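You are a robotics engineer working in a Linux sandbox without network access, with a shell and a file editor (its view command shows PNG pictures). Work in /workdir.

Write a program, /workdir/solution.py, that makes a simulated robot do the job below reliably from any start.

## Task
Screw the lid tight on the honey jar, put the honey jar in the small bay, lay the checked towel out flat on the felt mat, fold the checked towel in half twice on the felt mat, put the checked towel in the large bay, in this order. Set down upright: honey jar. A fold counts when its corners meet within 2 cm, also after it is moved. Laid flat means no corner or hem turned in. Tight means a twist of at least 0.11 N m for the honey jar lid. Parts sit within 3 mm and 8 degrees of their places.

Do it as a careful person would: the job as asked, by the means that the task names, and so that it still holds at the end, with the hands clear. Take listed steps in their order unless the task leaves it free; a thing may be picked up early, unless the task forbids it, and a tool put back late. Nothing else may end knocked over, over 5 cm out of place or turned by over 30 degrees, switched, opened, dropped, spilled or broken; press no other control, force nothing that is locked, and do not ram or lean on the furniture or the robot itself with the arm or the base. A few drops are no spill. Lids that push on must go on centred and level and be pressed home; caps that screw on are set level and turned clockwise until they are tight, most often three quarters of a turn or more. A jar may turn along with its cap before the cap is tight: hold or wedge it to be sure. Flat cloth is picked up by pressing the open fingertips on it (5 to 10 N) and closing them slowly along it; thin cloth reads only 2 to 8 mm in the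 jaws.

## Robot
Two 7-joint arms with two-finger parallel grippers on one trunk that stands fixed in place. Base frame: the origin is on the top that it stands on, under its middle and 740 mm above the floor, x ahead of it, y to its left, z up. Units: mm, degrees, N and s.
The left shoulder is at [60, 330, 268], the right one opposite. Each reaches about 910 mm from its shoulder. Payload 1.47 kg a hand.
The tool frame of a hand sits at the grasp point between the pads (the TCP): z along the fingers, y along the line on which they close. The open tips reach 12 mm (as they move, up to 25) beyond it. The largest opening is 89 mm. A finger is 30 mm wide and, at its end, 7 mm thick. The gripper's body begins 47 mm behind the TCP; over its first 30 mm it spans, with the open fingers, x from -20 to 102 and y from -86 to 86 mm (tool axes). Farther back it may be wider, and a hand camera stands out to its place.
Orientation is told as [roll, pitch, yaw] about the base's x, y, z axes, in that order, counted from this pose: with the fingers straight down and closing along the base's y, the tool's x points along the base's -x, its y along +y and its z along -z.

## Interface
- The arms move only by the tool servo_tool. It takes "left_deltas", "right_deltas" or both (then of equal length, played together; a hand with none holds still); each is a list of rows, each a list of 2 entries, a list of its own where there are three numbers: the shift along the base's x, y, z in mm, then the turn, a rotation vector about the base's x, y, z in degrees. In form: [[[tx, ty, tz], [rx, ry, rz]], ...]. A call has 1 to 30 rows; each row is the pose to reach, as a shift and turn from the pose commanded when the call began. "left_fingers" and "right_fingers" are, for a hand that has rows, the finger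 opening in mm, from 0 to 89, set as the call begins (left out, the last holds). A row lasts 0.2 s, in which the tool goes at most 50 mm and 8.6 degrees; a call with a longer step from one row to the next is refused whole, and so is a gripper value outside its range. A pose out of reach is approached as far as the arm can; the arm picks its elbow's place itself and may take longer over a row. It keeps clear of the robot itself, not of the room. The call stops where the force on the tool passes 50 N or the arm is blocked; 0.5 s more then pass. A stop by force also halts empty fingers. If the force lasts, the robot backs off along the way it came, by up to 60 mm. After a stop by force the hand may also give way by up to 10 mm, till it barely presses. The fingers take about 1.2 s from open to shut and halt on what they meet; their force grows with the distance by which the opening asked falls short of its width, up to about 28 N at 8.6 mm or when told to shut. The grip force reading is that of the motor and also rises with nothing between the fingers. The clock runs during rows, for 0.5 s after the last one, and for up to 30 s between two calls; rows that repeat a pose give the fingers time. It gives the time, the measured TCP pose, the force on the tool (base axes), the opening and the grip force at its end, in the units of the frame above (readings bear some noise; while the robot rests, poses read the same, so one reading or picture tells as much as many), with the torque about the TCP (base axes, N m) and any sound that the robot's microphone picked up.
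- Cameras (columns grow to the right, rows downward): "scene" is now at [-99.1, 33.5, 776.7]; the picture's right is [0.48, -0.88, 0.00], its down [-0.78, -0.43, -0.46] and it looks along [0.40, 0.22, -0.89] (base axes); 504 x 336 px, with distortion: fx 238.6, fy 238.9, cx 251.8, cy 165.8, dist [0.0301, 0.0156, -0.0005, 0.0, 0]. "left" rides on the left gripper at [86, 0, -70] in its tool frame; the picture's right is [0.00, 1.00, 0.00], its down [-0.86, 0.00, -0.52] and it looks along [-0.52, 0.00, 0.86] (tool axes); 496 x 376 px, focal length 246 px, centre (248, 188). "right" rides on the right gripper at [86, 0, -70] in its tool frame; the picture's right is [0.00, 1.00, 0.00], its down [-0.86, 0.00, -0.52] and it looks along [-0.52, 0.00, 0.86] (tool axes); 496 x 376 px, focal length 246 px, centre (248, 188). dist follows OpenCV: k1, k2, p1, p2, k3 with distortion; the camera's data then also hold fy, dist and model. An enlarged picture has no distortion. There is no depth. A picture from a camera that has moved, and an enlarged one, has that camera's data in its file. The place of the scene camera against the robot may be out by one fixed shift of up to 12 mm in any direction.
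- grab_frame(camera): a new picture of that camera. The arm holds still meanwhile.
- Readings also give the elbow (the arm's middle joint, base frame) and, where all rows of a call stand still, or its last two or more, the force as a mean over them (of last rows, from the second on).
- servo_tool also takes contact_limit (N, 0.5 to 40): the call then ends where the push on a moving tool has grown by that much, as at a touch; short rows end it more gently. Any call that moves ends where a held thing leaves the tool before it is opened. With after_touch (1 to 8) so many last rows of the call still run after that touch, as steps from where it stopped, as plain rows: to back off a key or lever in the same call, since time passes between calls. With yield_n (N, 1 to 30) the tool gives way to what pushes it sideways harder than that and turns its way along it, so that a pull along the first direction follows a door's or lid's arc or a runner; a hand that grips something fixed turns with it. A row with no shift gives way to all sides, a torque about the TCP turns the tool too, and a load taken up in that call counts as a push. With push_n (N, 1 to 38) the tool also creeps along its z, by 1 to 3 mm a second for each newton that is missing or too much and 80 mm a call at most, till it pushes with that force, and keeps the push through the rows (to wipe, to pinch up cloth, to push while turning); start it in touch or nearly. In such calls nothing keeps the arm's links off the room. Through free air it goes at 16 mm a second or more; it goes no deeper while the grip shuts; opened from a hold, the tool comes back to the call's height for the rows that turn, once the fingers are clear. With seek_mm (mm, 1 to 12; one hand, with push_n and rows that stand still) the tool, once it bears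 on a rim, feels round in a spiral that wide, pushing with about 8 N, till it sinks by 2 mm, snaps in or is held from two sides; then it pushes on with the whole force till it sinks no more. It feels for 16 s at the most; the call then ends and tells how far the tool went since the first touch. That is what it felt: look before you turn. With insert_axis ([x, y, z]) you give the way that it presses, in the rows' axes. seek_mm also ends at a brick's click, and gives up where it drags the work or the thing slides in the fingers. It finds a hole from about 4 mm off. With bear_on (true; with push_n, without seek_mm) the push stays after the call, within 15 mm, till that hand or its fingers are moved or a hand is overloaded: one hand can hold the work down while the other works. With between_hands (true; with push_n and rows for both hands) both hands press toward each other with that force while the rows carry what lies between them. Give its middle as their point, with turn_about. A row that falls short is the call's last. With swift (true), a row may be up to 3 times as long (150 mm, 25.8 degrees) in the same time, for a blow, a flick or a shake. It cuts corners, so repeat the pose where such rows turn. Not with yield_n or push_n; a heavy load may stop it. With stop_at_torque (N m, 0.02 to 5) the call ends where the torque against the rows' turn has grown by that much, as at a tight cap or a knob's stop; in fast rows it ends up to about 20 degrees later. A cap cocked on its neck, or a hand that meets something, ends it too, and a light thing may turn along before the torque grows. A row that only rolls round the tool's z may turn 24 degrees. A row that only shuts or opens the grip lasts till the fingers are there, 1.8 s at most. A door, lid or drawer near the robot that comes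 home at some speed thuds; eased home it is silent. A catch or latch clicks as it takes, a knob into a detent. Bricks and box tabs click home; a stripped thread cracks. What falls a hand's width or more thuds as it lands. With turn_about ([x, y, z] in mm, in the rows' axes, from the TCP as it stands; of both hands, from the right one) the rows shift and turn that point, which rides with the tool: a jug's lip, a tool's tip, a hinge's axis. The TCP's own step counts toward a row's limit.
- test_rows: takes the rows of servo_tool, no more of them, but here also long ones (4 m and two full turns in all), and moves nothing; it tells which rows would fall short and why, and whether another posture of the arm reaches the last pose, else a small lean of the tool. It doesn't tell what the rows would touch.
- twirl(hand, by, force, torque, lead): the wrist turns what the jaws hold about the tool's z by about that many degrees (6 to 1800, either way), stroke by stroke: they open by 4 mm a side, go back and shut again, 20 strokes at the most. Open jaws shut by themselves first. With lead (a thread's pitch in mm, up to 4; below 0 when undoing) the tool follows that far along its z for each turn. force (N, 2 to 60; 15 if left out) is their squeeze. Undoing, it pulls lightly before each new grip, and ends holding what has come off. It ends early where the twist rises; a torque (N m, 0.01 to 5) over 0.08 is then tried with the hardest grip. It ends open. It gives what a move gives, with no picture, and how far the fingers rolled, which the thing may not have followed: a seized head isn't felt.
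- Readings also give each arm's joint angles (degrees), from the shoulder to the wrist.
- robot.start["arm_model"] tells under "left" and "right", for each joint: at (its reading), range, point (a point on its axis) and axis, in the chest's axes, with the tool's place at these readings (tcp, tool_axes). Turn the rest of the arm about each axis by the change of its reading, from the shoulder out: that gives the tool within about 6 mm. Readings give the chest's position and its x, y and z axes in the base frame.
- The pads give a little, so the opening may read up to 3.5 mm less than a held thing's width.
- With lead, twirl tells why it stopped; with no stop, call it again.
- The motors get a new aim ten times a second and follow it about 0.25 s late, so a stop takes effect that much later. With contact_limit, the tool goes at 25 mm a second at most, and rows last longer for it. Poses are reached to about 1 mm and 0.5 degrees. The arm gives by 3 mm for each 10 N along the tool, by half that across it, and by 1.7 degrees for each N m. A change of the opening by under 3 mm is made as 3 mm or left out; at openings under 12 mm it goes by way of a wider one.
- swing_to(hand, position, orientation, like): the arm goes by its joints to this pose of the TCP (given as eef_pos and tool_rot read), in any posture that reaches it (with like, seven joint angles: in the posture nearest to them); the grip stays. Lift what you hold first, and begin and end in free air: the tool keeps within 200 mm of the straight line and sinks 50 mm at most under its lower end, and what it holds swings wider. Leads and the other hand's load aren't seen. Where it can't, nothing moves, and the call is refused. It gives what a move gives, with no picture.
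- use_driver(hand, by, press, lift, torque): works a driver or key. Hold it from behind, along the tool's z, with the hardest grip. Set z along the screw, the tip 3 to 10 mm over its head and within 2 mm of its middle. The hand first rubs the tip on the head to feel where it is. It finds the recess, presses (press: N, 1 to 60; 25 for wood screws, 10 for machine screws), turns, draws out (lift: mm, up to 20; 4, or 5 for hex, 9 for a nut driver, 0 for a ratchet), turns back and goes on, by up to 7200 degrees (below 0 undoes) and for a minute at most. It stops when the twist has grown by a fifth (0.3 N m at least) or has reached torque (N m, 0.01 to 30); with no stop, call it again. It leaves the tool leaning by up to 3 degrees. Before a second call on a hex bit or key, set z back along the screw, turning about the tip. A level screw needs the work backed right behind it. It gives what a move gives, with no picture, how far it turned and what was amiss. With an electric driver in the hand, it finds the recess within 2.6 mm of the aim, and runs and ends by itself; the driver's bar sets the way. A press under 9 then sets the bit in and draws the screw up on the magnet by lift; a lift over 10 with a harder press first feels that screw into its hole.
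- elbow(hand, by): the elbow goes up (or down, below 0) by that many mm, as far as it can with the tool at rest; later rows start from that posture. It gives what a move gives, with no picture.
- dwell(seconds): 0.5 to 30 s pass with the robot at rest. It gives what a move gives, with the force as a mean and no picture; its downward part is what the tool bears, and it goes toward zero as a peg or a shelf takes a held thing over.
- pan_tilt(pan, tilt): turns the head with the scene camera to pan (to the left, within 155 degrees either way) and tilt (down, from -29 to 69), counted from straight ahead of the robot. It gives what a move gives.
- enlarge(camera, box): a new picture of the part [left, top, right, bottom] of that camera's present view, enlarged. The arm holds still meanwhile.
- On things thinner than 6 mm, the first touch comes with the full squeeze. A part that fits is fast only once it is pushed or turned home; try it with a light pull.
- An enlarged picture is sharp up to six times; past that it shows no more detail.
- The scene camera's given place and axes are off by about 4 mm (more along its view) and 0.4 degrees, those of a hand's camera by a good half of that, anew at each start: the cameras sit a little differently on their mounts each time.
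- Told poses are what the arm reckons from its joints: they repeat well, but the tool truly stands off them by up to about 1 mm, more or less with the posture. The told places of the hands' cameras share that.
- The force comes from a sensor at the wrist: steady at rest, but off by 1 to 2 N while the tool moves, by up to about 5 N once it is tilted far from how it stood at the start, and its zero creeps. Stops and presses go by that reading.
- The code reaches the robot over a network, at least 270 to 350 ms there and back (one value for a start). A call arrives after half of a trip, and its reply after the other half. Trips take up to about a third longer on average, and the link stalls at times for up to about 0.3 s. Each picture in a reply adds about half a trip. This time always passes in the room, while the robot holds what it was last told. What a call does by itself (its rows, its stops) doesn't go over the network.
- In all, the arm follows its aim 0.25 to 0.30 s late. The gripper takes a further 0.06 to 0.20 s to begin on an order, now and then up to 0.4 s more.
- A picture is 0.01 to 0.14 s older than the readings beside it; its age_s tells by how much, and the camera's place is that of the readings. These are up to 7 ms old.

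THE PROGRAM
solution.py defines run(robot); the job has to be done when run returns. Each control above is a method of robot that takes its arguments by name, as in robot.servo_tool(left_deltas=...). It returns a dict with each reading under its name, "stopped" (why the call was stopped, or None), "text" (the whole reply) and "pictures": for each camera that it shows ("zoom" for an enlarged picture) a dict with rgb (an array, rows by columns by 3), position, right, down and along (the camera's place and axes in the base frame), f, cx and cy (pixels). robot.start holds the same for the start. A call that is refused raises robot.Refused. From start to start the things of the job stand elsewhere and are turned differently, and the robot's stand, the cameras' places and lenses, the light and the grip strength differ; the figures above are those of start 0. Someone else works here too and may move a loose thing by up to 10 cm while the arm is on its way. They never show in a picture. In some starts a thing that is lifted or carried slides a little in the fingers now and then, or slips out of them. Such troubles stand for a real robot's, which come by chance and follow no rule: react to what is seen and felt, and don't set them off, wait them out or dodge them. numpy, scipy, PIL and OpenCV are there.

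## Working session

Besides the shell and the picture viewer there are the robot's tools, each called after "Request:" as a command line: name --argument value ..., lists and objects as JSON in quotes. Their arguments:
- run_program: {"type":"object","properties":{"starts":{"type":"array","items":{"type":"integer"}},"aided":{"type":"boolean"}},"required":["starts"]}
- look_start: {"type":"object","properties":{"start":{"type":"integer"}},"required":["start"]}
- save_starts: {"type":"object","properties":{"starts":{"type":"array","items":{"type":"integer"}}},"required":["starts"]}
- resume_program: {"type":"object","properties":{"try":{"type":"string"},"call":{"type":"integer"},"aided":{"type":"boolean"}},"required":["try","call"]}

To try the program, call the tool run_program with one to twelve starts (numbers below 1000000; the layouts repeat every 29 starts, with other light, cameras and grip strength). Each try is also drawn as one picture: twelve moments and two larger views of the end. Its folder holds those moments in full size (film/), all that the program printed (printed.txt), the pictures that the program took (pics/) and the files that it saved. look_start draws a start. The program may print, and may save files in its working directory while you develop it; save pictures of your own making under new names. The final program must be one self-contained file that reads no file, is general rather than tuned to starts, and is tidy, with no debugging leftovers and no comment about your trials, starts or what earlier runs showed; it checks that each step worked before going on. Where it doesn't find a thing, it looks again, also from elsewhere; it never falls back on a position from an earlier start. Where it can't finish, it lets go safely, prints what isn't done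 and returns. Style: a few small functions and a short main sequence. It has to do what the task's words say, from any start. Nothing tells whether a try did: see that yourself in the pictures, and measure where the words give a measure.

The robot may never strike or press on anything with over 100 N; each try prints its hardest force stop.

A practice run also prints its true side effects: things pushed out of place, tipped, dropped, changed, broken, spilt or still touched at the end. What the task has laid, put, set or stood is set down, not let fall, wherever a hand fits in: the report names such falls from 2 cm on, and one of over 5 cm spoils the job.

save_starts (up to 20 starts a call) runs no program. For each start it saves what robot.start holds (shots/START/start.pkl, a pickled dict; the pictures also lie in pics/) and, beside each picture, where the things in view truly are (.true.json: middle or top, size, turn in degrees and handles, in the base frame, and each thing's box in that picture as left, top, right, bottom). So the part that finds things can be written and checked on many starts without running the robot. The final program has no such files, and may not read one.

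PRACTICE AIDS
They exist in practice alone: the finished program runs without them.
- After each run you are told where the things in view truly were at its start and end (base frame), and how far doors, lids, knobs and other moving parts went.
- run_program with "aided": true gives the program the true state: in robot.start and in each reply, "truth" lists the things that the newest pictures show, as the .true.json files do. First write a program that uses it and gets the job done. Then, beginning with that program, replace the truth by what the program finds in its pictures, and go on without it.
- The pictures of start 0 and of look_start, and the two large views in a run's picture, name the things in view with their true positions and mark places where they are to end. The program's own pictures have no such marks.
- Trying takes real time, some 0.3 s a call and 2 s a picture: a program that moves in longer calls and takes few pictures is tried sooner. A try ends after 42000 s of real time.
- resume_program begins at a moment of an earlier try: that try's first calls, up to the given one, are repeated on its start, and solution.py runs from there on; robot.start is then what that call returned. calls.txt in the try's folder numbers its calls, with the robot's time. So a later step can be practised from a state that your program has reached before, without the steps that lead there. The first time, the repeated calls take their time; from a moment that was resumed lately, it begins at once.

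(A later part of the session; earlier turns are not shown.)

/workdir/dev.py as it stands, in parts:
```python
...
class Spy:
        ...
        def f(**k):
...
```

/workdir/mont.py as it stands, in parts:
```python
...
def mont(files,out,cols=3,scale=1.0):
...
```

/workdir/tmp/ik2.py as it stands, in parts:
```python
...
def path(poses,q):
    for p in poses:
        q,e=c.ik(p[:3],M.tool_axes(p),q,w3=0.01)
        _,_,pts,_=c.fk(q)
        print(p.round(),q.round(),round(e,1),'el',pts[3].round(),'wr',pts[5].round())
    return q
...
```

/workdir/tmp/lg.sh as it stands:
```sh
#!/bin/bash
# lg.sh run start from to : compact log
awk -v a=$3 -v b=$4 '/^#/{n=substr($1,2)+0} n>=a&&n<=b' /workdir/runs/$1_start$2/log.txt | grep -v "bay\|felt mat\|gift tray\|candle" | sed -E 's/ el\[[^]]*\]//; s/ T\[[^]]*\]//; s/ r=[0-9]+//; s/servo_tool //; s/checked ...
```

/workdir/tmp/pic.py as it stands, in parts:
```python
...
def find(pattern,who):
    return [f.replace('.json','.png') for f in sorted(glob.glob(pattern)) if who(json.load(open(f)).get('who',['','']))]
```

```bash
cd /workdir && N=70 python3 tmp/f3.py 066 36 | cut -c1-230; ls runs/066_start36/my | tail -16; cat tmp/pic.py; cat mont.py
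```

```text
== 36 {'first': 0, 'jut': 22, 'deep': 23, 'apex': 160, 'flip': 105, 'pleat': 9, 'turn': 90}
#98 carry<dra [[546,271,-2],[541,274,-3],[382,-151,11],[382,-156,4]] 23 {l:(2.6,[405,314,33]),r:(2.9,[249,-92,32])}
#99 release<f [[546,270,-2],[541,274,-3],[382,-151,11],[382,-156,4]] 19 {l:(23.7,[405,314,32]),r:(24.0,[249,-92,32])}
#104 look<fold [[546,270,-2],[541,274,-3],[382,-151,11],[382,-156,4]] 12 {} corner 1 [547.1 272.5] [538.4 270.5]
#108 clamp_cor [[547,270,9],[541,272,8],[382,-151,11],[382,-156,4]] 13 {l:(2.6,[548,267,8])} corners [538.4 270.5] 2.6 [-9.9  0.  24.5]
#112 take_plea [[547,270,9],[541,272,8],[382,-151,11],[382,-156,4]] 19 {r:(1.9,[405,311,39])} pleat 1.9
#113 carry_end [[432,-32,145],[427,-29,147],[382,-151,11],[382,-156,4]] 147 {l:(2.6,[434,-33,143]),r:(1.9,[288,5,146])}
#114 fold_acro [[431,-32,145],[426,-29,147],[382,-151,11],[382,-156,4]] 147 {} corner -1 [ 382.1 -156.3] [ 380.6 -157.6]
#115 carry_end [[394,-127,47],[389,-124,48],[383,-153,8],[382,-156,4]] 48 {l:(2.6,[397,-129,45]),r:(1.9,[248,-97,48])}
#116 slip_off< [[397,-126,47],[392,-123,48],[383,-152,8],[382,-156,4]] 48 {r:(22.1,[248,-97,48])}
#118 fold_acro [[397,-126,47],[392,-123,48],[383,-152,9],[382,-156,4]] 48 {r:(22.1,[300,-331,170])}
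#119 travel<pa [[397,-126,47],[392,-123,48],[383,-153,9],[382,-156,4]] 48 {r:(22.1,[340,-580,250])}
#121 fold_acro [[394,-152,54],[388,-151,57],[383,-151,11],[382,-156,4]] 57 {l:(2.6,[397,-152,53])}
#123 slip_off< [[394,-139,52],[390,-109,19],[383,-153,6],[382,-156,4]] 52 {l:(19.8,[399,-152,53])}
#124 slip_off< [[391,-147,55],[393,-116,17],[383,-153,7],[382,-156,4]] 55 {l:(22.4,[380,-161,64])}
#125 fold_acro [[391,-145,55],[393,-116,16],[383,-153,7],[382,-156,4]] 55 {l:(22.4,[389,-135,139])}
#129 look<sear [[391,-145,55],[393,-116,16],[383,-153,7],[382,-156,4]] 55 {} second [337.3 -52.2] [182.5 230.2] 0.9180252705524845
#131 look<see_ [[391,-145,55],[393,-116,16],[383,-153,7],[382,-156,4]] 55 {} side [array([292.7,  73.9]), array([454.7,  25.9])]
#136 press<pin [[392,-145,54],[393,-116,16],[383,-153,7],[382,-156,4]] 54 {r:(32.0,[308,67,34])}
#137 press<pin [[391,-145,54],[393,-116,16],[383,-153,7],[382,-156,4]] 54 {r:(32.3,[309,67,33])}
#138 nip<pinch [[386,-133,52],[388,-112,19],[384,-147,7],[383,-151,4]] 52 {r:(3.2,[307,68,35])}
#139 rise<nip [[386,-131,52],[388,-111,19],[384,-145,7],[383,-149,4]] 52 {r:(2.6,[309,66,46])}
#140 clamp_pac [[386,-124,51],[387,-104,20],[385,-139,7],[385,-143,4]] 70 {r:(2.6,[306,57,91])}
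#141 clamp_pac [[386,-125,52],[387,-104,21],[385,-139,7],[385,-143,4]] 70 {l:(70.1,[394,68,57])}
#144 clamp_pac [[386,-126,52],[387,-105,20],[385,-139,7],[385,-143,4]] 52 {r:(2.6,[308,66,51])}
#145 slip_off< [[386,-126,52],[387,-105,21],[385,-139,7],[385,-143,4]] 52 {r:(22.4,[308,66,51])}
#151 clamp_pac [[386,-126,52],[387,-105,21],[385,-139,7],[385,-143,4]] 69 {} clamp 9.6
#152 carry<cla [[403,-142,109],[400,-145,120],[412,-114,162],[418,-97,157]] 341 {l:(4.5,[350,-86,314])}
#153 lay_in_ba [[81,621,94],[85,621,107],[52,621,149],[34,621,144]] 327 {l:(4.5,[47,550,300])}
#154 lay_in_ba [[82,620,94],[87,619,106],[54,620,149],[34,621,144]] 327 {}
#155 lay_in_ba [[82,620,94],[87,620,106],[54,620,149],[33,621,144]] 327 {}
#156 lay_in_ba [[150,620,7],[166,623,7],[206,625,8],[202,629,11]] 73 {l:(5.1,[319,549,47])}
#158 slip_off< [[155,616,7],[171,620,7],[211,623,8],[206,626,10]] 69 {l:(21.8,[322,550,50])}
#163 look<lay_ [[155,616,7],[171,620,7],[211,623,8],[206,626,10]] 40 {} laid DONE
126_left.json
126_left.png
129_left.json
129_left.png
131_left.json
131_left.png
142_left.json
142_left.png
151_left.json
151_left.png
155_left.json
155_left.png
157_left.json
157_left.png
163_left.json
163_left.png
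import json,cv2,numpy as np,sys
sys.path.insert(0,'/workdir')
import dev
M=dev.load()
def pic(f):
    j=json.load(open(f.replace('.png','.json')));p={k:(np.array(v) if isinstance(v,list) else v) for k,v in j.items()}
    p['rgb']=cv2.imread(f)[...,::-1].copy()
    p['fingers']=[] if 'zoom' in f or 'scene' in f else [M.FINGER_IN_VIEW,M.FINGER_IN_VIEW*[-1,1]+[496,0]]
    return p
def box(c,size):return M.Box([np.array(c[:2])+np.array(size)/2*[a,b] for a in(1,-1) for b in(1,-1)])
def table(p):
    c=np.array(p['truth']['felt mat']['top'][:2]);return M.Table(box(c,M.MAT_SIZE),box(c+[10,425],M.TRAY_SIZE))
import glob,os,functools
@functools.lru_cache(None)
def _shift(d,hand):
    A=[]
    for f in sorted(glob.glob(d+f'/*_{hand}.png')):
        p=pic(f)
        if p['state'][hand+'_gripper_width']>87.5:A.append(M.camera_shift(p))
        if len(A)==3:break
    return np.median(A,0) if A else np.zeros(3)
def cpic(f):
    p=pic(f);hand=f[:-4].split('_')[-1]
    if hand in('left','right') and not p.get('calibrated'):p['position']=p['position']+_shift(os.path.dirname(f),hand)@np.array([p['right'],p['down'],p['along']])
    return p
def find(pattern,who):
    return [f.replace('.json','.png') for f in sorted(glob.glob(pattern)) if who(json.load(open(f)).get('who',['','']))]
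import sys
from PIL import Image, ImageDraw
def mont(files,out,cols=3,scale=1.0):
    ims=[Image.open(f).convert('RGB') for f in files]
    ims=[im.resize((int(im.width*scale),int(im.height*scale)),Image.LANCZOS) if scale!=1 else im for im in ims]
    W=max(i.width for i in ims);H=max(i.height for i in ims)
    rows=(len(ims)+cols-1)//cols
    m=Image.new('RGB',(W*cols,H*rows))
    d=ImageDraw.Draw(m)
    for i,im in enumerate(ims):
        m.paste(im,((i%cols)*W,(i//cols)*H))
        t='/'.join(files[i].split('/')[-3:]).replace('/pics','')
        d.rectangle([(i%cols)*W,(i//cols)*H,(i%cols)*W+6*len(t)+4,(i//cols)*H+12],fill=(0,0,0))
        d.text(((i%cols)*W+2,(i//cols)*H),t,fill=(255,255,0))
    m.save(out)
if __name__=='__main__':
    mont(sys.argv[4:],sys.argv[1],int(sys.argv[2]),float(sys.argv[3]))
```

```bash
cd /workdir && d=runs/066_start36/my; python3 mont.py tmp/m.png 3 1.0 $d/114_left.png $d/122_left.png $d/126_left.png $d/129_left.png $d/142_left.png $d/151_left.png $d/155_left.png $d/157_left.png $d/163_left.png
```

```text
(no output)
```

View /workdir/tmp/m.png

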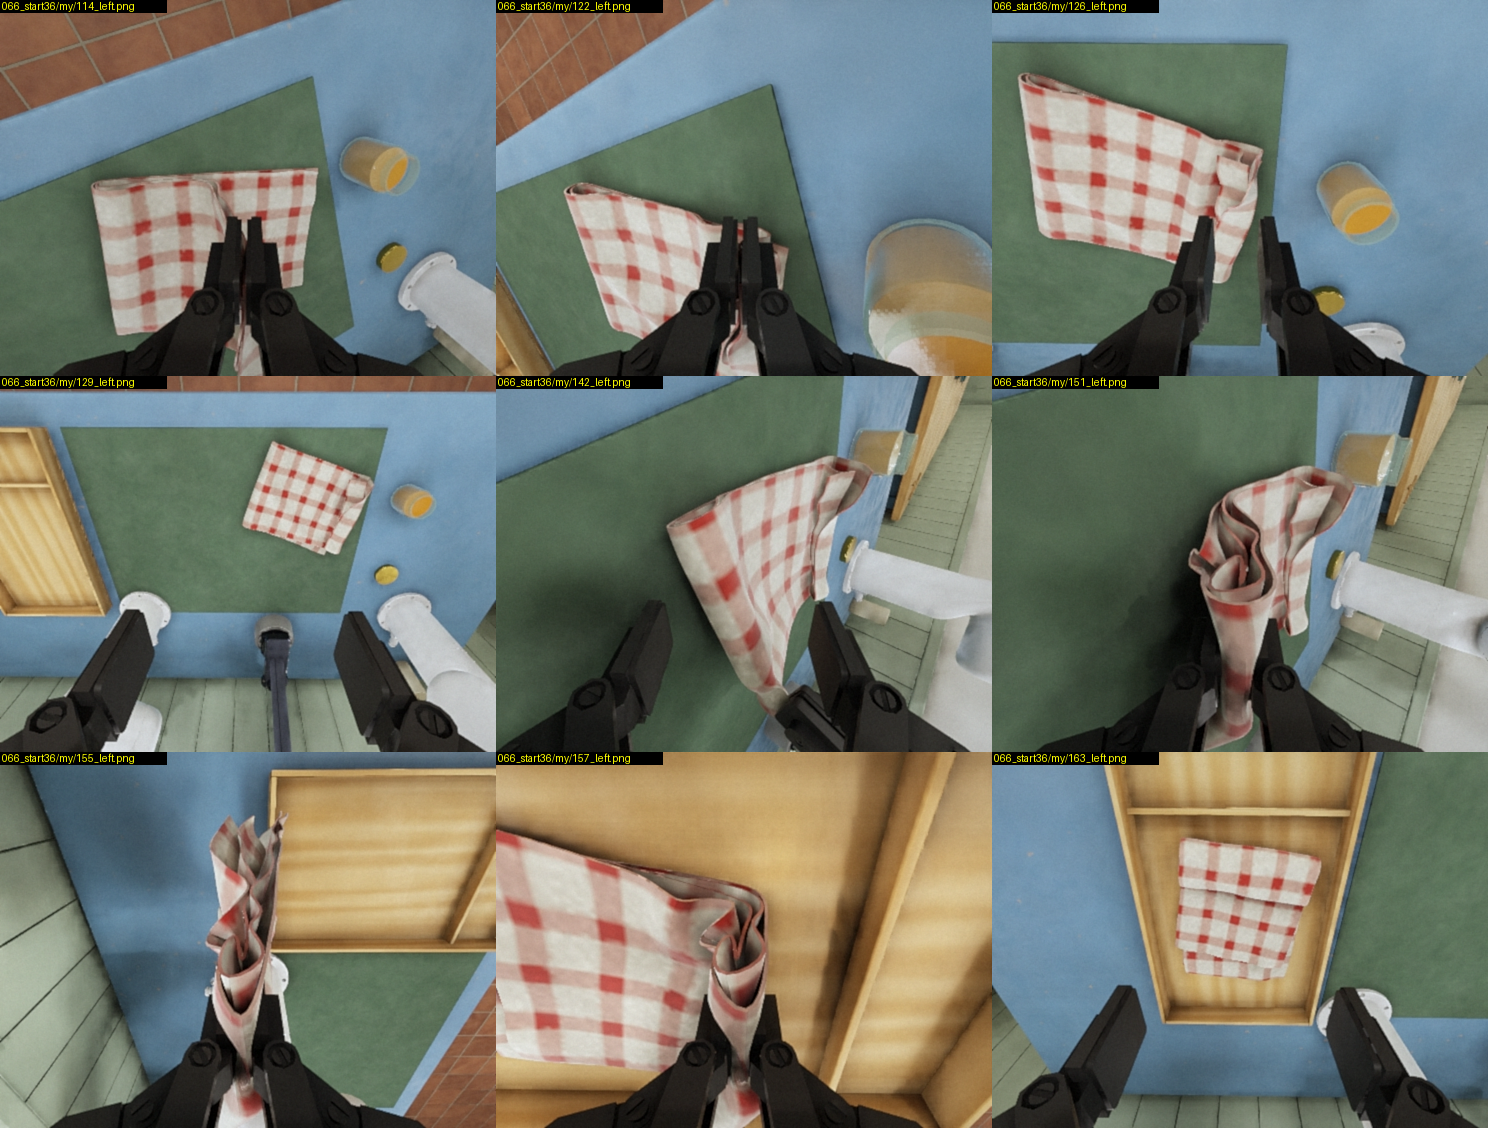

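```bash
cd /workdir && python3 - <<'E'
import sys;sys.path.insert(0,'tmp')
from pic import *
import mont
fs=[]
for d in sorted(glob.glob('runs/06[3-6]_start*')):
    a=find(d+'/my/*_left.json',lambda w:'clamp_packet'==w[0] or 'lay_in_bay' in w)
    if a:print(d,[f.split('/')[-1][:3] for f in a]);fs+=(a+a[-1:]*5)[:5] if len(a)>=3 else []
mont.mont(fs[:35],'tmp/m.png',5,0.7)
E
grep -h '>>> clamp' runs/06[3-6]_start*/log.txt
```

```text
runs/064_start30 ['217', '226', '230', '232', '238']
runs/064_start36 ['222', '231', '235', '237', '243']
runs/064_start42 ['224', '233', '237', '239', '245']
runs/064_start44 ['250', '259']
runs/065_start30 ['152', '161', '165', '167']
runs/065_start32 ['180']
runs/066_start36 ['142', '151', '155', '157', '163']
runs/066_start49 ['140', '149']
>>> clamp 3.1
>>> clamp 3.2
>>> clamp 3.3
>>> clamp 3.2
>>> clamp 4.0
>>> clamp 9.6
>>> clamp 3.2
```

View /workdir/tmp/m.png

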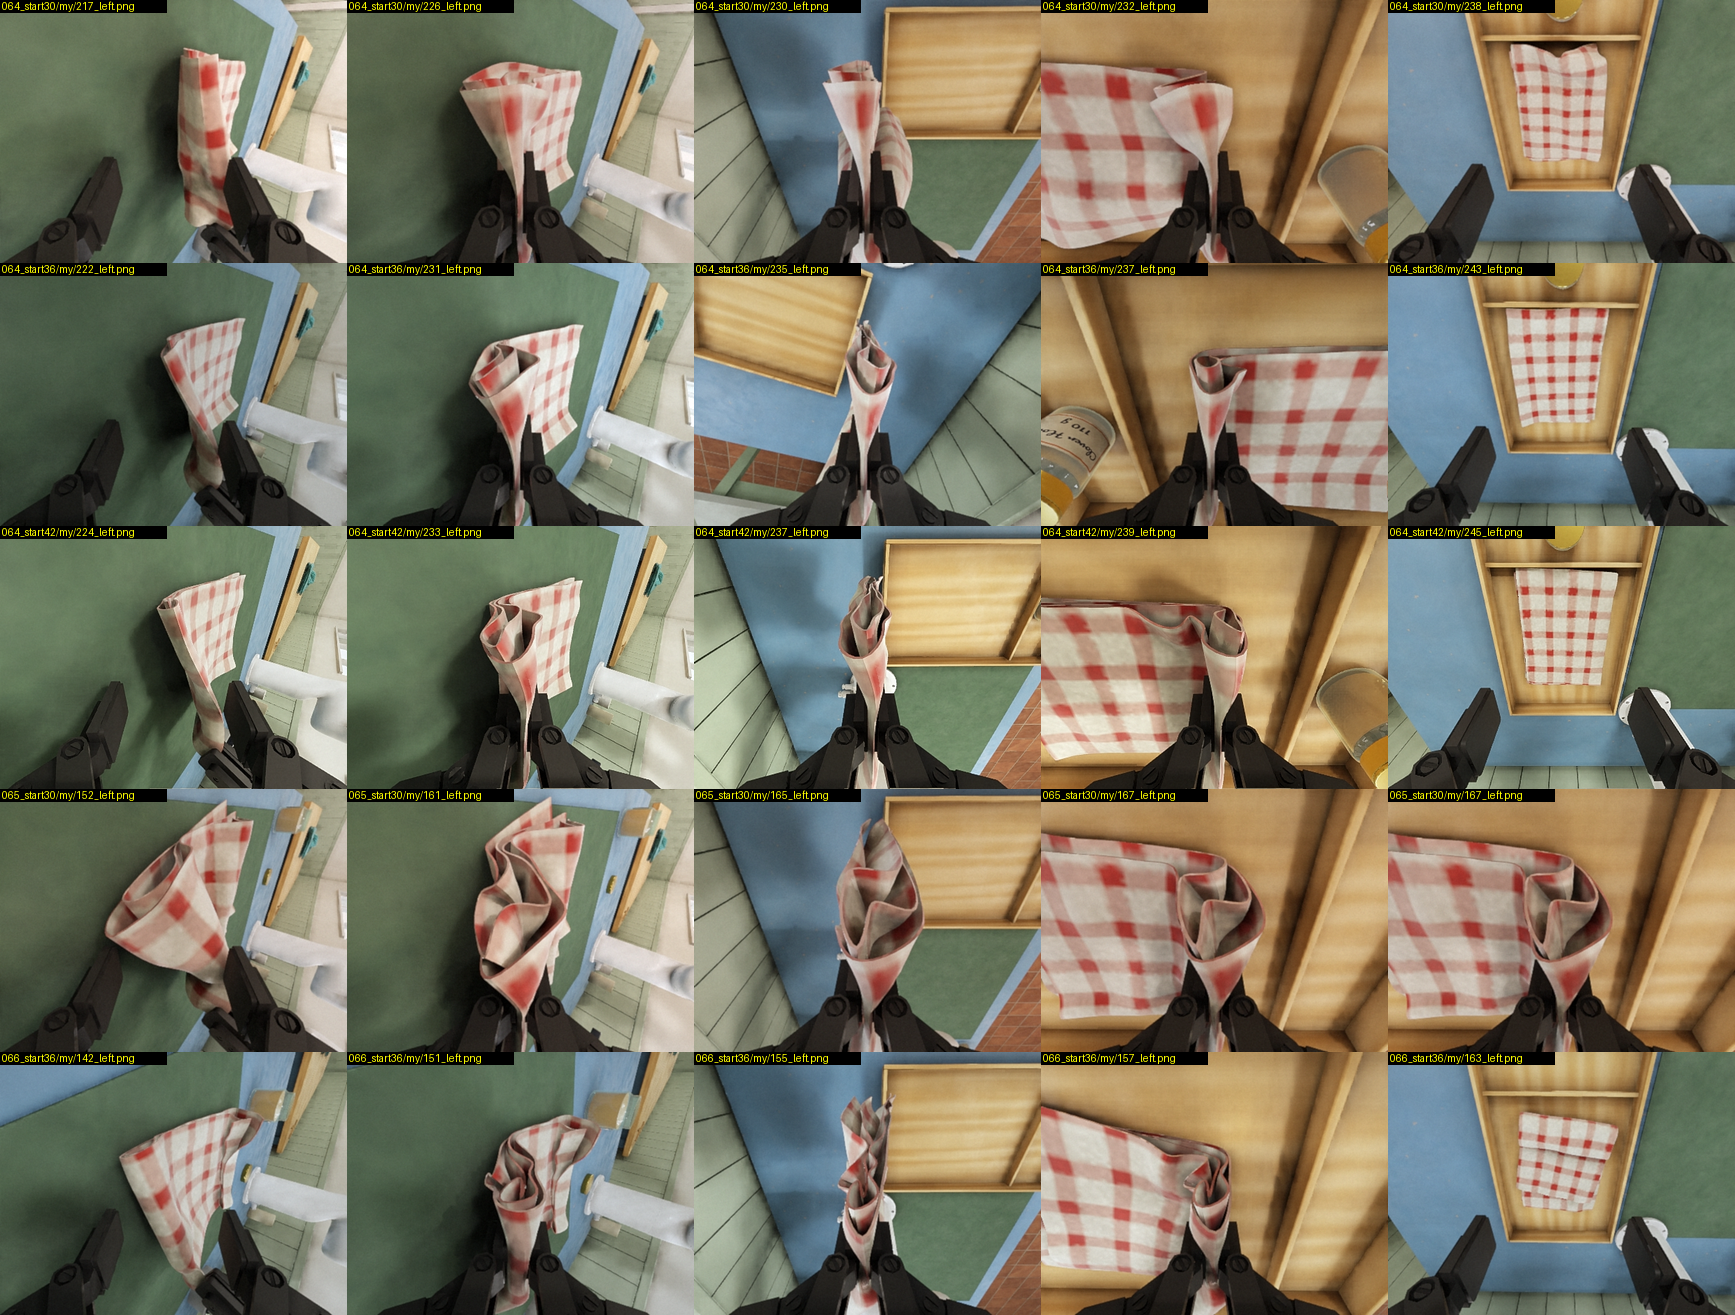

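```bash
cd /workdir && python3 mont.py tmp/m.png 3 1.2 runs/066_start36/my/131_left.png runs/066_start36/my/142_left.png runs/066_start36/my/151_left.png $(ls runs/066_start49/my/*_left.png | tail -3); bash tmp/lg.sh 066 36 131 152 | cut -c1-190 | grep -v '\*'
```

```text
#131 t=267.3 grab_frame look<see_side camera=left >>> side [array([292.7, 73.9]),array([454.7, 25.9])] 
#132 t=270.2 clamp_packet<fold_and_stow left=70  l [406. 106.5 134.4] [ 52 0 164] F[ 0.9 -0.3 -0.5] w=70.1/0.0 j7=-48 
#133 t=273.1 swing_to travel<pinch_from_near   r [247.3 -53.3 152.9] [ 0 -22 -16] F[-0.3 -0.2 -0.2] w=89.0/0.2 j7=-83 
#134 t=274.6 pinch_from_near<pinch_crease_end right=32  r [284.2 67.2 107.5] [ 0 -22 -17] F[-0.1 -0.5 -0.2] w=32.0/0.1 j7=-67 
#135 t=275.7 press<pinch right=32  r [307.7 66.7 107.6] [ 0 -22 -16] F[-0.6 -0.6 -0.2] w=32.0/0.0 j7=-70 
#142 t=284.7 grab_frame clamp_packet<fold_and_stow camera=left 
#146 t=292.3 slip_off<clamp_packet   r [281.4 74.4 120.2] [ 0 -22 -16] F[ 0. -0.3 -0.5] w=22.4/0.0 j7=-69 
#147 t=294.1 clamp_packet<fold_and_stow   r [251.8 -75.6 170.2] [ 0 -22 -16] F[-0.2 0.1 0.1] w=22.4/0.1 j7=-90 
#148 t=297.8 swing_to travel<park   r [ 340.6 -579.1 249.8] [ 0 0 138] F[ 0.1 -0.5 -0.2] w=22.4/0.0 j7=0 
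#149 t=300.4 travel<park right=89  r [ 339.6 -580.4 249.7] [ 0 0 138] F[ 0. -0.5 -0.1] w=89.0/0.1 j7=0 
#151 t=302.5 grab_frame clamp_packet<fold_and_stow camera=left >>> clamp 9.6 
```

View /workdir/tmp/m.png

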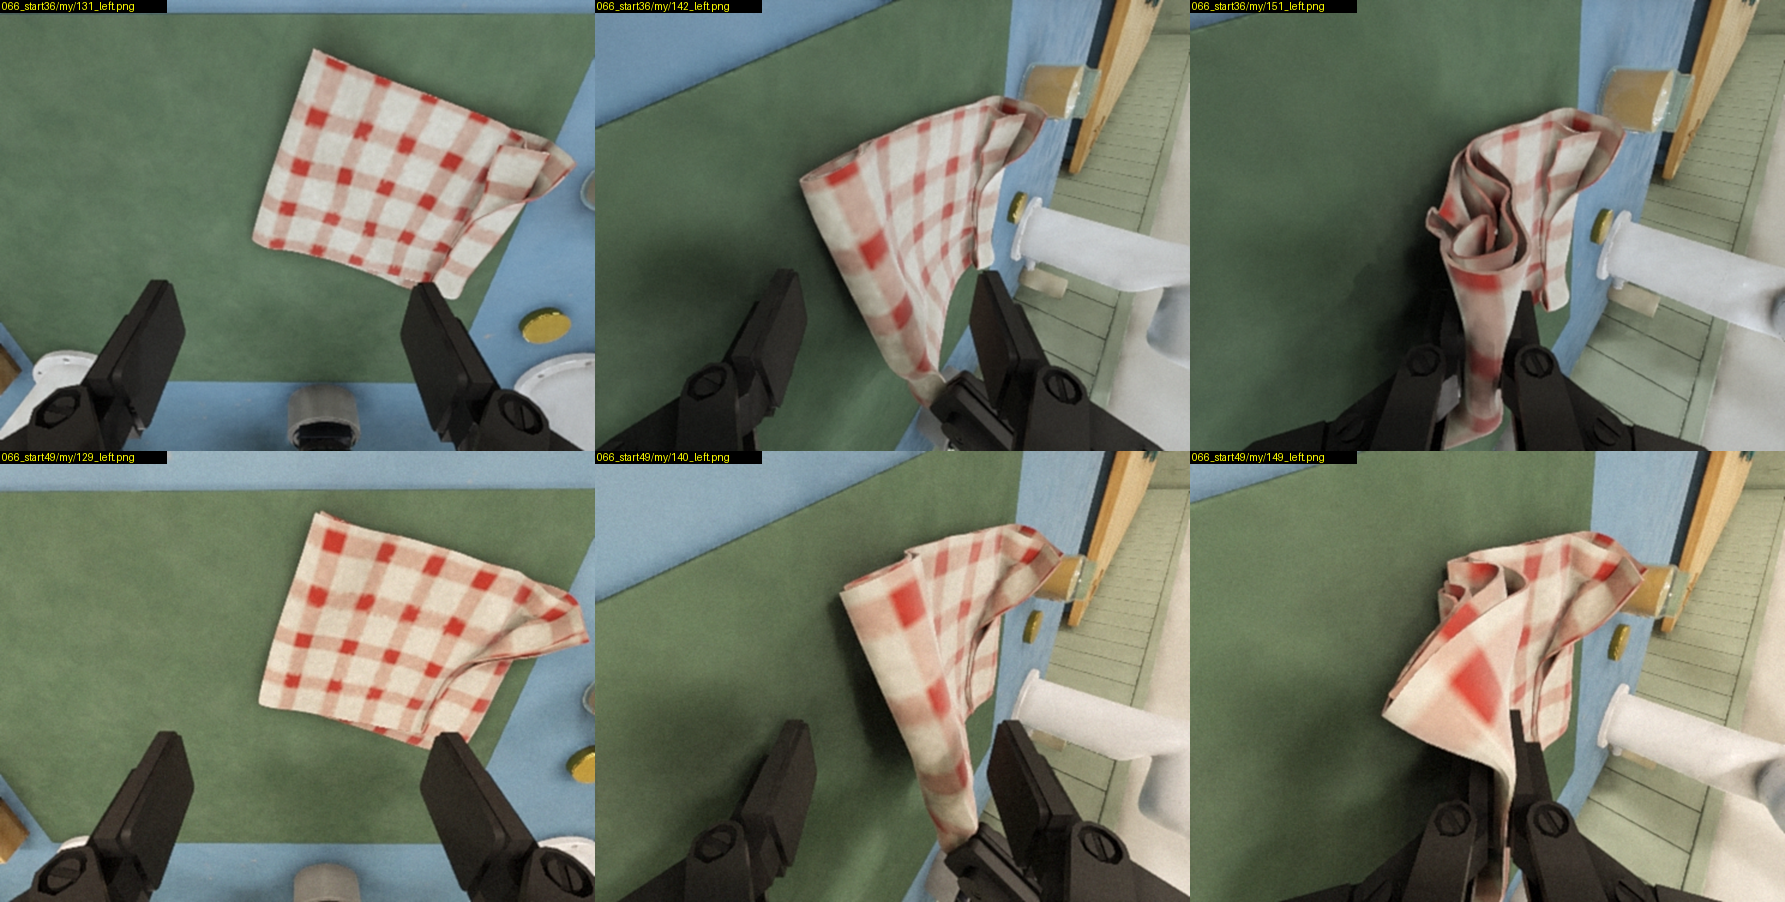

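```bash
cd /workdir && for s in 30 32 36 47 49; do echo == $s; grep VARIANT runs/066_start$s/log.txt; awk '/^#.*carry_end/{n++} n>=2' runs/066_start$s/log.txt | head -44 | grep -v 'sound\|honey\|tray\|mat\|swing_to' | cut -c1-200 | grep -A2 'fold_across\|carry_end' | head -34; done 2>/dev/null | head -120; grep -A1 'rise<nip\|nip<pinch' runs/06[456]_start{30,36,42,44,49}/log.txt 2>/dev/null| grep ' r \[' | grep -e '-22' | sed 's/F\[.*w=/w=/' | cut -c1-120
```

```text
== 30
>>> VARIANT {'first': 1, 'jut': 22, 'deep': 16, 'apex': 160, 'flip': 105, 'pleat': 6, 'turn': 90}
#113 t=246.9 r=2836 servo_tool carry_end<fold_across 
      l [ 393.  -133.6   45.2] [ 21   8 164] F[-5.9  1.9  0.4] T[-0.02, 0.1, -0.05] w=2.5/28.1 el[198 213 504] j7=16
      r [248.5 -94.   48. ] [   0   12 -111] F[ 6.  -1.5  1. ] T[0.0, -0.13, 0.06] w=2.5/28.3 el[  32 -330  564] j7=-43
--
#114 t=249.2 r=2861 servo_tool slip_off<fold_across right_fingers=22
      r [248.3 -94.   48. ] [   0   12 -111] F[ 0.1 -0.3  0.1] T[0.05, 0.03, 0.01] w=22.3/0.1 el[  32 -330  564] j7=-43
      * checked towel [[397, -135, 38], [381, -154, 6], [381, -152, 4], [395, -132, 42]] open=0.23 top=42
#115 t=250.9 r=2882 servo_tool slip_off<fold_across 
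      r [ 241.3 -108.   120.8] [   0   12 -111] F[ 0.1 -0.5  0.2] T[0.09, 0.01, 0.01] w=22.3/0.0 el[ -65 -396  530] j7=-38
#116 t=253.0 r=2906 servo_tool fold_across<fold_and_stow 
      r [ 299.6 -330.6  169.3] [   0    0 -130] F[ 0.2 -0.1  0.1] T[0.02, 0.03, -0.01] w=22.3/0.1 el[-116 -338  508] j7=-48
      * checked towel [[397, -135, 38], [381, -154, 5], [381, -152, 4], [395, -132, 42]] open=0.23 top=42
--
#119 t=260.8 r=3016 servo_tool fold_across<fold_and_stow 
      l [ 387.3 -154.7   36.3] [-30  10 157] F[-0.9 -1.9  4.6] T[0.16, 0.1, 0.12] w=2.5/28.2 el[132  89 427] j7=54
      * checked towel [[389, -151, 28], [381, -154, 4], [381, -151, 3], [385, -152, 34]] open=0.24 top=44
#120 t=260.8 r=3022 grab_frame fold_across<fold_and_stow camera=left
#121 t=263.6 r=3058 servo_tool slip_off<fold_across left_fingers=22
      l [ 387.4 -154.9   36.8] [-30  10 157] F[ 1.  -1.   2.4] T[0.14, 0.04, 0.07] w=22.3/0.1 el[132  89 427] j7=55
      * checked towel [[395, -155, 30], [381, -155, 4], [381, -152, 3], [393, -152, 38]] open=0.26 top=38
#122 t=264.9 r=3074 servo_tool slip_off<fold_across 
      l [ 375.8 -167.2   62.7] [-30   9 157] F[ 0.4 -1.   0. ] T[0.13, 0.05, 0.07] w=22.3/0.1 el[128  91 432] j7=54
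      * checked towel [[375, -163, 48], [383, -155, 6], [382, -152, 4], [375, -159, 51]] open=0.27 top=51
#123 t=267.0 r=3098 servo_tool fold_across<fold_and_stow 
      l [ 386.7 -138.9  139.8] [   0    0 -180] F[0.2 0.  0. ] T[0.01, 0.02, 0.0] w=22.3/0.0 el[144 184 513] j7=52
      * checked towel [[389, -187, 11], [383, -154, 5], [382, -152, 4], [385, -184, 21]] open=0.28 top=27
#124 t=267.0 r=3100 grab_frame fold_across<fold_and_stow camera=left
      l [406.9  67.7 410. ] [  0   0 180] F[ 0.  -0.2  0. ] T[0.03, 0.0, -0.01] w=22.3/0.0 el[ 78 320 565] j7=37
#126 t=273.0 r=3116 servo_tool travel<look left_fingers=89
--
>>> TROUBLE the second fold is not even ['fold_and_stow', 'fold_across', 'check_size']
== 32
>>> VARIANT {'first': 0.5, 'jut': 27, 'deep': 16, 'apex': 160, 'flip': 105, 'pleat': 9, 'turn': 90}
#138 t=294.9 r=3461 servo_tool carry_end<fold_across 
      l [452.9 -82.4  42.6] [ 21   7 163] F[-18.8   5.9   0.2] T[0.01, 0.35, -0.12] w=2.3/27.8 el[223 238 500] j7=6
      r [308.4 -40.5  50.1] [   1   12 -111] F[18.3 -5.2  1. ] T[-0.16, -0.7, 0.14] w=4.3/27.9 el[  93 -290  561] j7=-34
--
#139 t=297.2 r=3493 servo_tool slip_off<fold_across right_fingers=22
      r [308.6 -40.5  50.4] [   1   13 -111] F[-0.3  0.3  0.3] T[-0.05, -0.06, -0.01] w=21.4/0.1 el[  92 -290  561] j7=-35
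      * checked towel [[473, -86, 38], [439, -97, 4], [439, -103, 6], [475, -89, 33]] open=0.24 top=39
#140 t=298.9 r=3510 servo_tool slip_off<fold_across 
      r [291.3 -53.3 118.8] [  -1   12 -111] F[-0.1  0.   0.1] T[-0.01, -0.02, -0.01] w=21.4/0.0 el[  -2 -323  559] j7=-42
#141 t=301.2 r=3532 servo_tool fold_across<fold_and_stow 
      r [ 300.2 -329.4  170.4] [   0    0 -130] F[-0.1  0.2  0. ] T[-0.04, -0.02, -0.01] w=21.4/0.1 el[-112 -304  509] j7=-54
      * checked towel [[473, -86, 38], [439, -97, 4], [438, -103, 6], [475, -90, 33]] open=0.24 top=39
--
#144 t=309.4 r=3671 servo_tool fold_across<fold_and_stow 
      l [ 460.8 -105.8   51.9] [-26  10 157] F[-1.5 11.8 29.7] T[-1.94, 0.7, -0.32] w=2.3/27.9 el[162 120 453] j7=49
      * checked towel [[469, -104, 44], [439, -97, 4], [439, -103, 6], [472, -102, 38]] open=0.24 top=46
#145 t=309.4 r=3677 grab_frame fold_across<fold_and_stow camera=left
#146 t=312.0 r=3709 servo_tool slip_off<fold_across left_fingers=22
      l [ 462.  -106.4   52.7] [-26  10 157] F[ 1.1  9.9 28.9] T[-2.04, 0.75, -0.19] w=19.5/0.2 el[162 120 452] j7=49
      * checked towel [[460, -93, 43], [439, -97, 4], [438, -103, 5], [467, -96, 38]] open=0.25 top=43
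#147 t=313.5 r=3726 servo_tool slip_off<fold_across 
      l [ 442.7 -116.2   63.7] [-30   9 156] F[-0.1  0.2  0.5] T[-0.07, 0.0, -0.01] w=21.4/0.1 el[154 111 447] j7=49
      * checked towel [[471, -71, 27], [439, -97, 4], [438, -103, 5], [471, -84, 17]] open=0.25 top=28
#148 t=315.5 r=3732 servo_tool fold_across<fold_and_stow 
      l [442.5 -86.6 140.7] [  0   0 180] F[-0.3  0.1  0.3] T[-0.03, -0.06, 0.0] w=21.4/0.1 el[162 202 517] j7=44
#149 t=315.5 r=3734 grab_frame fold_across<fold_and_stow camera=left
      l [456.9 122.6 410.4] [  0   0 180] F[-0.3  0.3  0.7] T[-0.05, -0.03, 0.0] w=21.4/0.0 el[ 90 316 564] j7=27
#151 t=319.8 r=3742 servo_tool travel<look left_fingers=89
== 36
>>> VARIANT {'first': 0, 'jut': 22, 'deep': 23, 'apex': 160, 'flip': 105, 'pleat': 9, 'turn': 90}
#115 t=238.9 r=2631 servo_tool carry_end<fold_across 
      l [ 396.6 -128.6   44.7] [ 20   7 164] F[-3.4  0.5 -0.1] T[-0.01, 0.17, -0.05] w=2.6/28.3 el[201 216 504] j7=16
      r [248.2 -97.1  47.7] [   0   12 -111] F[ 4.1 -0.9  1.1] T[0.07, -0.1, 0.04] w=1.9/27.8 el[  30 -330  564] j7=-45
--
#116 t=241.2 r=2684 servo_tool slip_off<fold_across right_fingers=22
      r [248.5 -97.1  47.8] [   0   12 -111] F[ 0.1 -0.5 -0.4] T[0.09, 0.03, 0.01] w=22.1/0.0 el[  30 -330  564] j7=-45
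      * checked towel [[397, -126, 47], [383, -152, 8], [382, -156, 4], [392, -123, 48]] open=0.24 top=48
#117 t=242.9 r=2706 servo_tool slip_off<fold_across 
      r [ 240.6 -111.1  119.7] [   0   12 -111] F[ 0.2 -0.3 -0.4] T[0.06, 0.04, 0.01] w=22.1/0.1 el[ -70 -394  528] j7=-40
#118 t=245.0 r=2733 servo_tool fold_across<fold_and_stow 
      r [ 300.2 -330.8  170.4] [   0    0 -130] F[ 0.3 -0.5 -0.2] T[0.07, 0.05, -0.01] w=22.1/0.1 el[-113 -329  510] j7=-50
      * checked towel [[397, -126, 47], [383, -152, 9], [382, -156, 4], [392, -123, 48]] open=0.24 top=48
--
#121 t=254.1 r=2849 servo_tool fold_across<fold_and_stow 
      l [ 396.8 -152.5   53.2] [-26   9 157] F[-1.8 11.4 32.1] T[-1.85, 1.05, -0.38] w=2.6/28.0 el[141 104 444] j7=53
      * checked towel [[394, -152, 54], [383, -151, 11], [382, -156, 4], [388, -151, 57]] open=0.24 top=57
#122 t=254.1 r=2855 grab_frame fold_across<fold_and_stow camera=left
#123 t=256.7 r=2887 servo_tool slip_off<fold_across left_fingers=22
      l [ 399.1 -152.1   53.2] [-26   9 157] F[ 1.6 11.2 30.8] T[-1.96, 1.12, -0.26] w=19.8/0.0 el[142 105 445] j7=53
      * checked towel [[394, -139, 52], [383, -153, 6], [382, -156, 4], [390, -109, 19]] open=0.24 top=52
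#124 t=258.1 r=2903 servo_tool slip_off<fold_across 
      l [ 380.5 -161.    64.5] [-30   8 157] F[ 0.7 -0.3 -0.4] T[0.07, 0.06, 0.06] w=22.4/0.1 el[134  94 434] j7=53
      * checked towel [[391, -147, 55], [383, -153, 7], [382, -156, 4], [393, -116, 17]] open=0.24 top=55
#125 t=259.9 r=2915 servo_tool fold_across<fold_and_stow 
      l [ 388.6 -134.7  139.3] [   0    0 -180] F[ 0.5 -0.3 -0.6] T[0.06, 0.08, 0.0] w=22.4/0.0 el[147 188 515] j7=52
      * checked towel [[391, -145, 55], [383, -153, 7], [382, -156, 4], [393, -116, 16]] open=0.24 top=55
#126 t=259.9 r=2916 grab_frame fold_across<fold_and_stow camera=left
      l [406.4  67.4 410. ] [  0   0 180] F[ 0.6 -0.6 -0.6] T[0.08, 0.09, 0.01] w=22.4/0.0 el[ 75 318 565] j7=36
#128 t=264.4 r=2925 servo_tool travel<look left_fingers=89
== 47
>>> VARIANT {'first': 1, 'jut': 22, 'deep': 23, 'apex': 160, 'flip': 120, 'pleat': 9, 'turn': -90}
#131 t=281.1 r=3242 servo_tool carry_end<fold_across 
      l [443.6 -71.3  45.8] [ 21   8 164] F[-6.1  0.7  1.1] T[-0.08, 0.2, -0.06] w=2.4/25.7 el[219 252 507] j7=8
      r [297.7 -40.9  48.3] [   0   12 -111] F[ 7.2 -1.1  0.8] T[0.01, -0.18, 0.11] w=2.4/26.0 el[  88 -290  562] j7=-34
--
#132 t=283.3 r=3272 servo_tool slip_off<fold_across right_fingers=22
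      r [298.1 -40.7  48. ] [   0   12 -111] F[0.4 0.2 0.4] T[-0.03, 0.07, 0.01] w=22.1/0.0 el[  89 -290  562] j7=-34
      * checked towel [[431, -101, 6], [449, -72, 45], [444, -67, 49], [432, -95, 4]] open=0.23 top=49
#133 t=285.0 r=3288 servo_tool slip_off<fold_across 
      r [289.4 -55.4 119.8] [   0   12 -111] F[ 0.3 -0.2 -0.3] T[0.03, 0.04, 0.02] w=22.3/0.0 el[  -7 -324  558] j7=-41
#134 t=287.2 r=3310 servo_tool fold_across<fold_and_stow 
      r [ 299.8 -329.6  170. ] [   0    0 -130] F[ 0.  -0.9  0.2] T[0.12, 0.03, 0.0] w=22.1/0.1 el[-114 -304  508] j7=-54
      r [ 340.3 -580.9  250. ] [  0   0 138] F[-0.1 -0.3  0. ] T[0.04, -0.01, 0.01] w=22.3/0.1 el[  25 -301  562] j7=0
--
#137 t=295.8 r=3441 servo_tool fold_across<fold_and_stow 
      l [437.3 -96.8  31. ] [-45   8 154] F[ 0.5 -0.1  3.1] T[-0.02, 0.03, -0.02] w=2.4/25.4 el[152  83 406] j7=54
      * checked towel [[426, -98, 5], [439, -97, 29], [431, -99, 34], [432, -95, 4]] open=0.23 top=42
#138 t=295.8 r=3448 grab_frame fold_across<fold_and_stow camera=left
      * checked towel [[426, -98, 5], [438, -97, 29], [431, -99, 34], [432, -95, 4]] open=0.23 top=42
#139 t=298.2 r=3472 servo_tool slip_off<fold_across left_fingers=22
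      l [436.4 -96.8  29.7] [-45   8 154] F[1.2 0.3 2.3] T[0.03, -0.02, -0.03] w=22.1/0.0 el[152  82 404] j7=54
      * checked towel [[425, -99, 4], [440, -98, 32], [433, -96, 39], [432, -95, 3]] open=0.23 top=44
#140 t=299.6 r=3483 servo_tool slip_off<fold_across 
      l [ 422.  -117.3   53. ] [-45   8 154] F[0.3 0.  0. ] T[-0.01, 0.02, 0.02] w=21.6/0.2 el[146  80 404] j7=53
      * checked towel [[429, -99, 4], [427, -117, 47], [417, -105, 54], [432, -95, 4]] open=0.24 top=54
runs/064_start30/log.txt-      r [261.3 187.8  31.3] [  0 -22   7] w=3.1/7.1 el[ 157 -160  493] j7=-73
runs/064_start30/log.txt-      r [261.1 186.7  42.3] [  0 -22   7] w=3.1/7.7 el[ 154 -166  498] j7=-74
runs/065_start30/log.txt-      r [302.3 209.7  32.8] [  0 -22   0] w=4.3/27.7 el[ 150 -138  477] j7=-77
runs/065_start30/log.txt-      r [301.4 207.5  42.4] [  0 -22   0] w=4.0/28.4 el[ 149 -143  482] j7=-78
runs/064_start36/log.txt-      r [285.   54.5  40. ] [   0    0 -124] w=2.6/27.9 el[ 126 -224  538] j7=4
runs/064_start36/log.txt-      r [275.9 206.4  33.9] [  0 -22   2] w=3.8/28.3 el[ 159 -147  481] j7=-72
runs/064_start36/log.txt-      r [276.  204.7  43.1] [  0 -22   2] w=3.5/27.8 el[ 158 -151  485] j7=-73
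runs/065_start36/log.txt-      r [241.6  60.3  29.1] [  0   0 -49] w=2.9/7.1 el[ 114 -221  540] j7=-64
runs/065_start36/log.txt-      r [239.9  56.9  38.7] [  0   0 -49] w=2.9/7.5 el[ 111 -229  543] j7=-65
runs/066_start36/log.txt-      r [215.9  60.3  29.1] [   0    0 -132] w=2.9/7.5 el[ 113 -227  542] j7=23
runs/066_start36/log.txt-      r [307.4  68.1  34.7] [  0 -22 -16] w=3.2/28.3 el[ 152 -214  526] j7=-59
runs/066_start36/log.txt-      r [308.6  66.3  45.5] [  0 -22 -16] w=2.6/28.0 el[ 147 -220  530] j7=-60
runs/064_start42/log.txt-      r [273.8 207.6  33.1] [  0 -22   0] w=3.5/27.8 el[ 171 -147  475] j7=-68
runs/064_start42/log.txt-      r [272.4 208.6  44.3] [  0 -22   0] w=3.5/28.0 el[ 169 -151  480] j7=-69
runs/064_start44/log.txt-      r [322.6 208.8  33.5] [  0 -22   4] w=4.4/28.2 el[ 157 -140  476] j7=-82
runs/064_start44/log.txt-      r [322.6 207.5  43. ] [  0 -22   4] w=3.6/28.2 el[ 155 -145  481] j7=-83
runs/066_start49/log.txt-      r [364.5  68.2  35.2] [  0 -22 -16] w=4.3/26.9 el[ 183 -216  514] j7=-63
runs/066_start49/log.txt-      r [364.   67.5  46. ] [  0 -22 -16] w=2.7/27.2 el[ 178 -222  519] j7=-65
```

```bash
cd /workdir && for s in 32 38; do echo == $s; n=$(grep -n 'fold_and_stow:' runs/064_start$s/log.txt | head -1 | cut -d: -f1); tail -n +$n runs/064_start$s/log.txt | grep '^#\|>>>\|checked towel\|stopped' | cut -c1-150 | sed 's/servo_tool //; s/checked towel//' | awk '/^#/{printf "\n%s %s %s %s", $1,$4,$5,$6; next}{printf " %s",$0}' | tr -s ' ' | head -42; done
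```

```text
== 32
 >>> fold_and_stow: the strip's hems could not be gripped
#259 carry<carry_edge * [[320, 130, 4], [372, 116, 12], [332, 76, 4], [300, 57, 4]] open=0.16 top=72
#260 release<let_go right_fingers=44 left_fingers=44 * [[320, 130, 4], [372, 116, 12], [332, 76, 4], [300, 57, 4]] open=0.16 top=82
#261 rise<release * [[320, 130, 4], [372, 116, 12], [332, 76, 4], [300, 57, 4]] open=0.16 top=84
#262 open_up<let_go left_fingers=70 
#263 withdraw<open_up 
#264 open_up<let_go right_fingers=70 
#265 withdraw<open_up 
#266 swing_to travel<park 
#267 travel<park right_fingers=89 
#268 swing_to travel<look 
#269 travel<look left_fingers=89 
#270 grab_frame look<search camera=left
#271 swing_to travel<look 
#272 grab_frame look<see_tip camera=left
#273 press<pinch left_fingers=44 
#274 press<pinch * [[321, 130, 4], [372, 117, 11], [332, 75, 4], [301, 55, 4]] open=0.16 top=79
#275 press<pinch push_n=7 left_fingers=44 * [[320, 129, 4], [372, 117, 11], [332, 75, 4], [301, 54, 4]] open=0.16 top=79
#276 nip<pinch push_n=7 left_fingers=0 * [[317, 124, 4], [372, 117, 11], [331, 74, 4], [302, 53, 4]] open=0.15 top=82
#277 rise<nip * [[318, 124, 4], [372, 117, 11], [331, 74, 4], [302, 53, 4]] open=0.16 top=83
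#278 release<take_heap left_fingers=44 * [[317, 124, 4], [372, 117, 11], [331, 74, 4], [302, 53, 4]] open=0.16 top=80
#279 rise<release * [[317, 124, 4], [372, 117, 11], [331, 74, 4], [302, 53, 4]] open=0.16 top=79
#280 press<pinch left_fingers=60 
#281 press<pinch * [[317, 121, 4], [372, 117, 12], [331, 74, 4], [302, 53, 4]] open=0.16 top=65
#282 press<pinch push_n=7 left_fingers=60 * [[317, 121, 4], [372, 116, 12], [331, 74, 4], [302, 53, 4]] open=0.16 top=66
#283 nip<pinch push_n=7 left_fingers=0 * [[316, 114, 4], [374, 115, 15], [332, 69, 6], [303, 51, 4]] open=0.16 top=63
#284 rise<nip * [[316, 112, 4], [374, 114, 15], [332, 68, 6], [304, 50, 4]] open=0.16 top=69
#285 carry<take_tail * [[294, -210, 432], [381, -113, 341], [381, -132, 344], [335, -194, 486]] open=0.1 top=600
#286 carry<take_tail * [[255, 442, 63], [346, 360, 13], [364, 332, 4], [317, 437, 69]] open=0.13 top=184
#287 swing_to travel<look * [[255, 442, 63], [346, 360, 13], [364, 332, 4], [316, 438, 69]] open=0.14 top=184
#288 grab_frame look<see_tip camera=right
#289 travel<look right_fingers=89 * [[255, 442, 63], [346, 360, 13], [364, 332, 4], [317, 438, 69]] open=0.14 top=184
#290 grab_frame look<see_tip camera=right
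#291 travel<look right_fingers=89 
#292 grab_frame look<see_tip camera=right
#293 travel<look right_fingers=89 
#294 grab_frame look<see_tip camera=right
#295 travel<look right_fingers=89 
#296 grab_frame look<see_tip camera=right >>> fold_and_stow: no corner of the towel was found
#297 swing_to travel<park * [[255, 442, 63], [346, 360, 13], [364, 332, 4], [317, 437, 68]] open=0.14 top=184
#298 carry<let_go * [[278, 23, 20], [374, 62, 4], [367, 48, 5], [353, 14, 8]] open=0.13 top=102
#299 release<let_go left_fingers=44 * [[277, 22, 11], [374, 62, 4], [367, 48, 5], [353, 13, 6]] open=0.13 top=103
== 38
 >>> fold_and_stow: the strip's hems could not be gripped
#216 carry<carry_edge * [[363, 35, 5], [302, 74, 8], [310, 133, 4], [377, 127, 6]] open=0.16 top=81
#217 release<let_go right_fingers=44 left_fingers=44 * [[363, 35, 5], [302, 74, 8], [310, 133, 4], [377, 127, 7]] open=0.16 top=85
#218 rise<release * [[363, 35, 5], [302, 74, 8], [310, 133, 4], [378, 127, 6]] open=0.16 top=92
#219 open_up<let_go left_fingers=70 
#220 withdraw<open_up 
#221 open_up<let_go right_fingers=70 
#222 withdraw<open_up 
#223 swing_to travel<park 
#224 travel<park right_fingers=89 
#225 swing_to travel<look 
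#226 travel<look left_fingers=89 
#227 grab_frame look<search camera=left
#228 swing_to travel<look 
#229 grab_frame look<see_tip camera=left
#230 press<pinch left_fingers=44 
#231 press<pinch * [[362, 35, 4], [301, 74, 7], [310, 132, 4], [374, 130, 4]] open=0.16 top=77
#232 press<pinch push_n=7 left_fingers=44
#233 nip<pinch push_n=7 left_fingers=0 * [[362, 35, 4], [301, 75, 4], [310, 131, 4], [370, 130, 4]] open=0.16 top=76
#234 rise<nip * [[362, 35, 4], [301, 75, 4], [310, 131, 4], [370, 129, 4]] open=0.16 top=83
#235 carry<take_tail * [[278, -109, 378], [250, -151, 406], [295, -166, 385], [245, -143, 382]] open=0.12 top=602
#236 carry<take_tail * [[243, 444, 18], [222, 446, 30], [261, 427, 4], [200, 436, 26]] open=0.09 top=197
#237 swing_to travel<look * [[243, 444, 18], [222, 446, 30], [261, 427, 4], [200, 436, 26]] open=0.08 top=197
#238 grab_frame look<see_tip camera=right
#239 travel<look right_fingers=89 
#240 grab_frame look<see_tip camera=right
#241 travel<look right_fingers=89 
#242 grab_frame look<see_tip camera=right
#243 travel<look right_fingers=89 
#244 grab_frame look<see_tip camera=right
#245 travel<look right_fingers=89 
#246 grab_frame look<see_tip camera=right >>> fold_and_stow: no corner of the towel was found
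#247 swing_to travel<park 
#248 carry<let_go * [[239, 97, 4], [241, 76, 4], [270, 55, 4], [214, 72, 4]] open=0.12 top=113
#249 release<let_go left_fingers=44 * [[239, 97, 4], [241, 76, 4], [270, 55, 4], [214, 72, 4]] open=0.13 top=111
#250 rise<release * [[239, 97, 4], [241, 76, 5], [270, 55, 4], [214, 72, 4]] open=0.13 top=109
#251 open_up<let_go left_fingers=70 
#252 withdraw<open_up 
#253 open_up<let_go right_fingers=70 
#254 swing_to travel<look 
#255 travel<look left_fingers=89 
#256 grab_frame look<search camera=left
```

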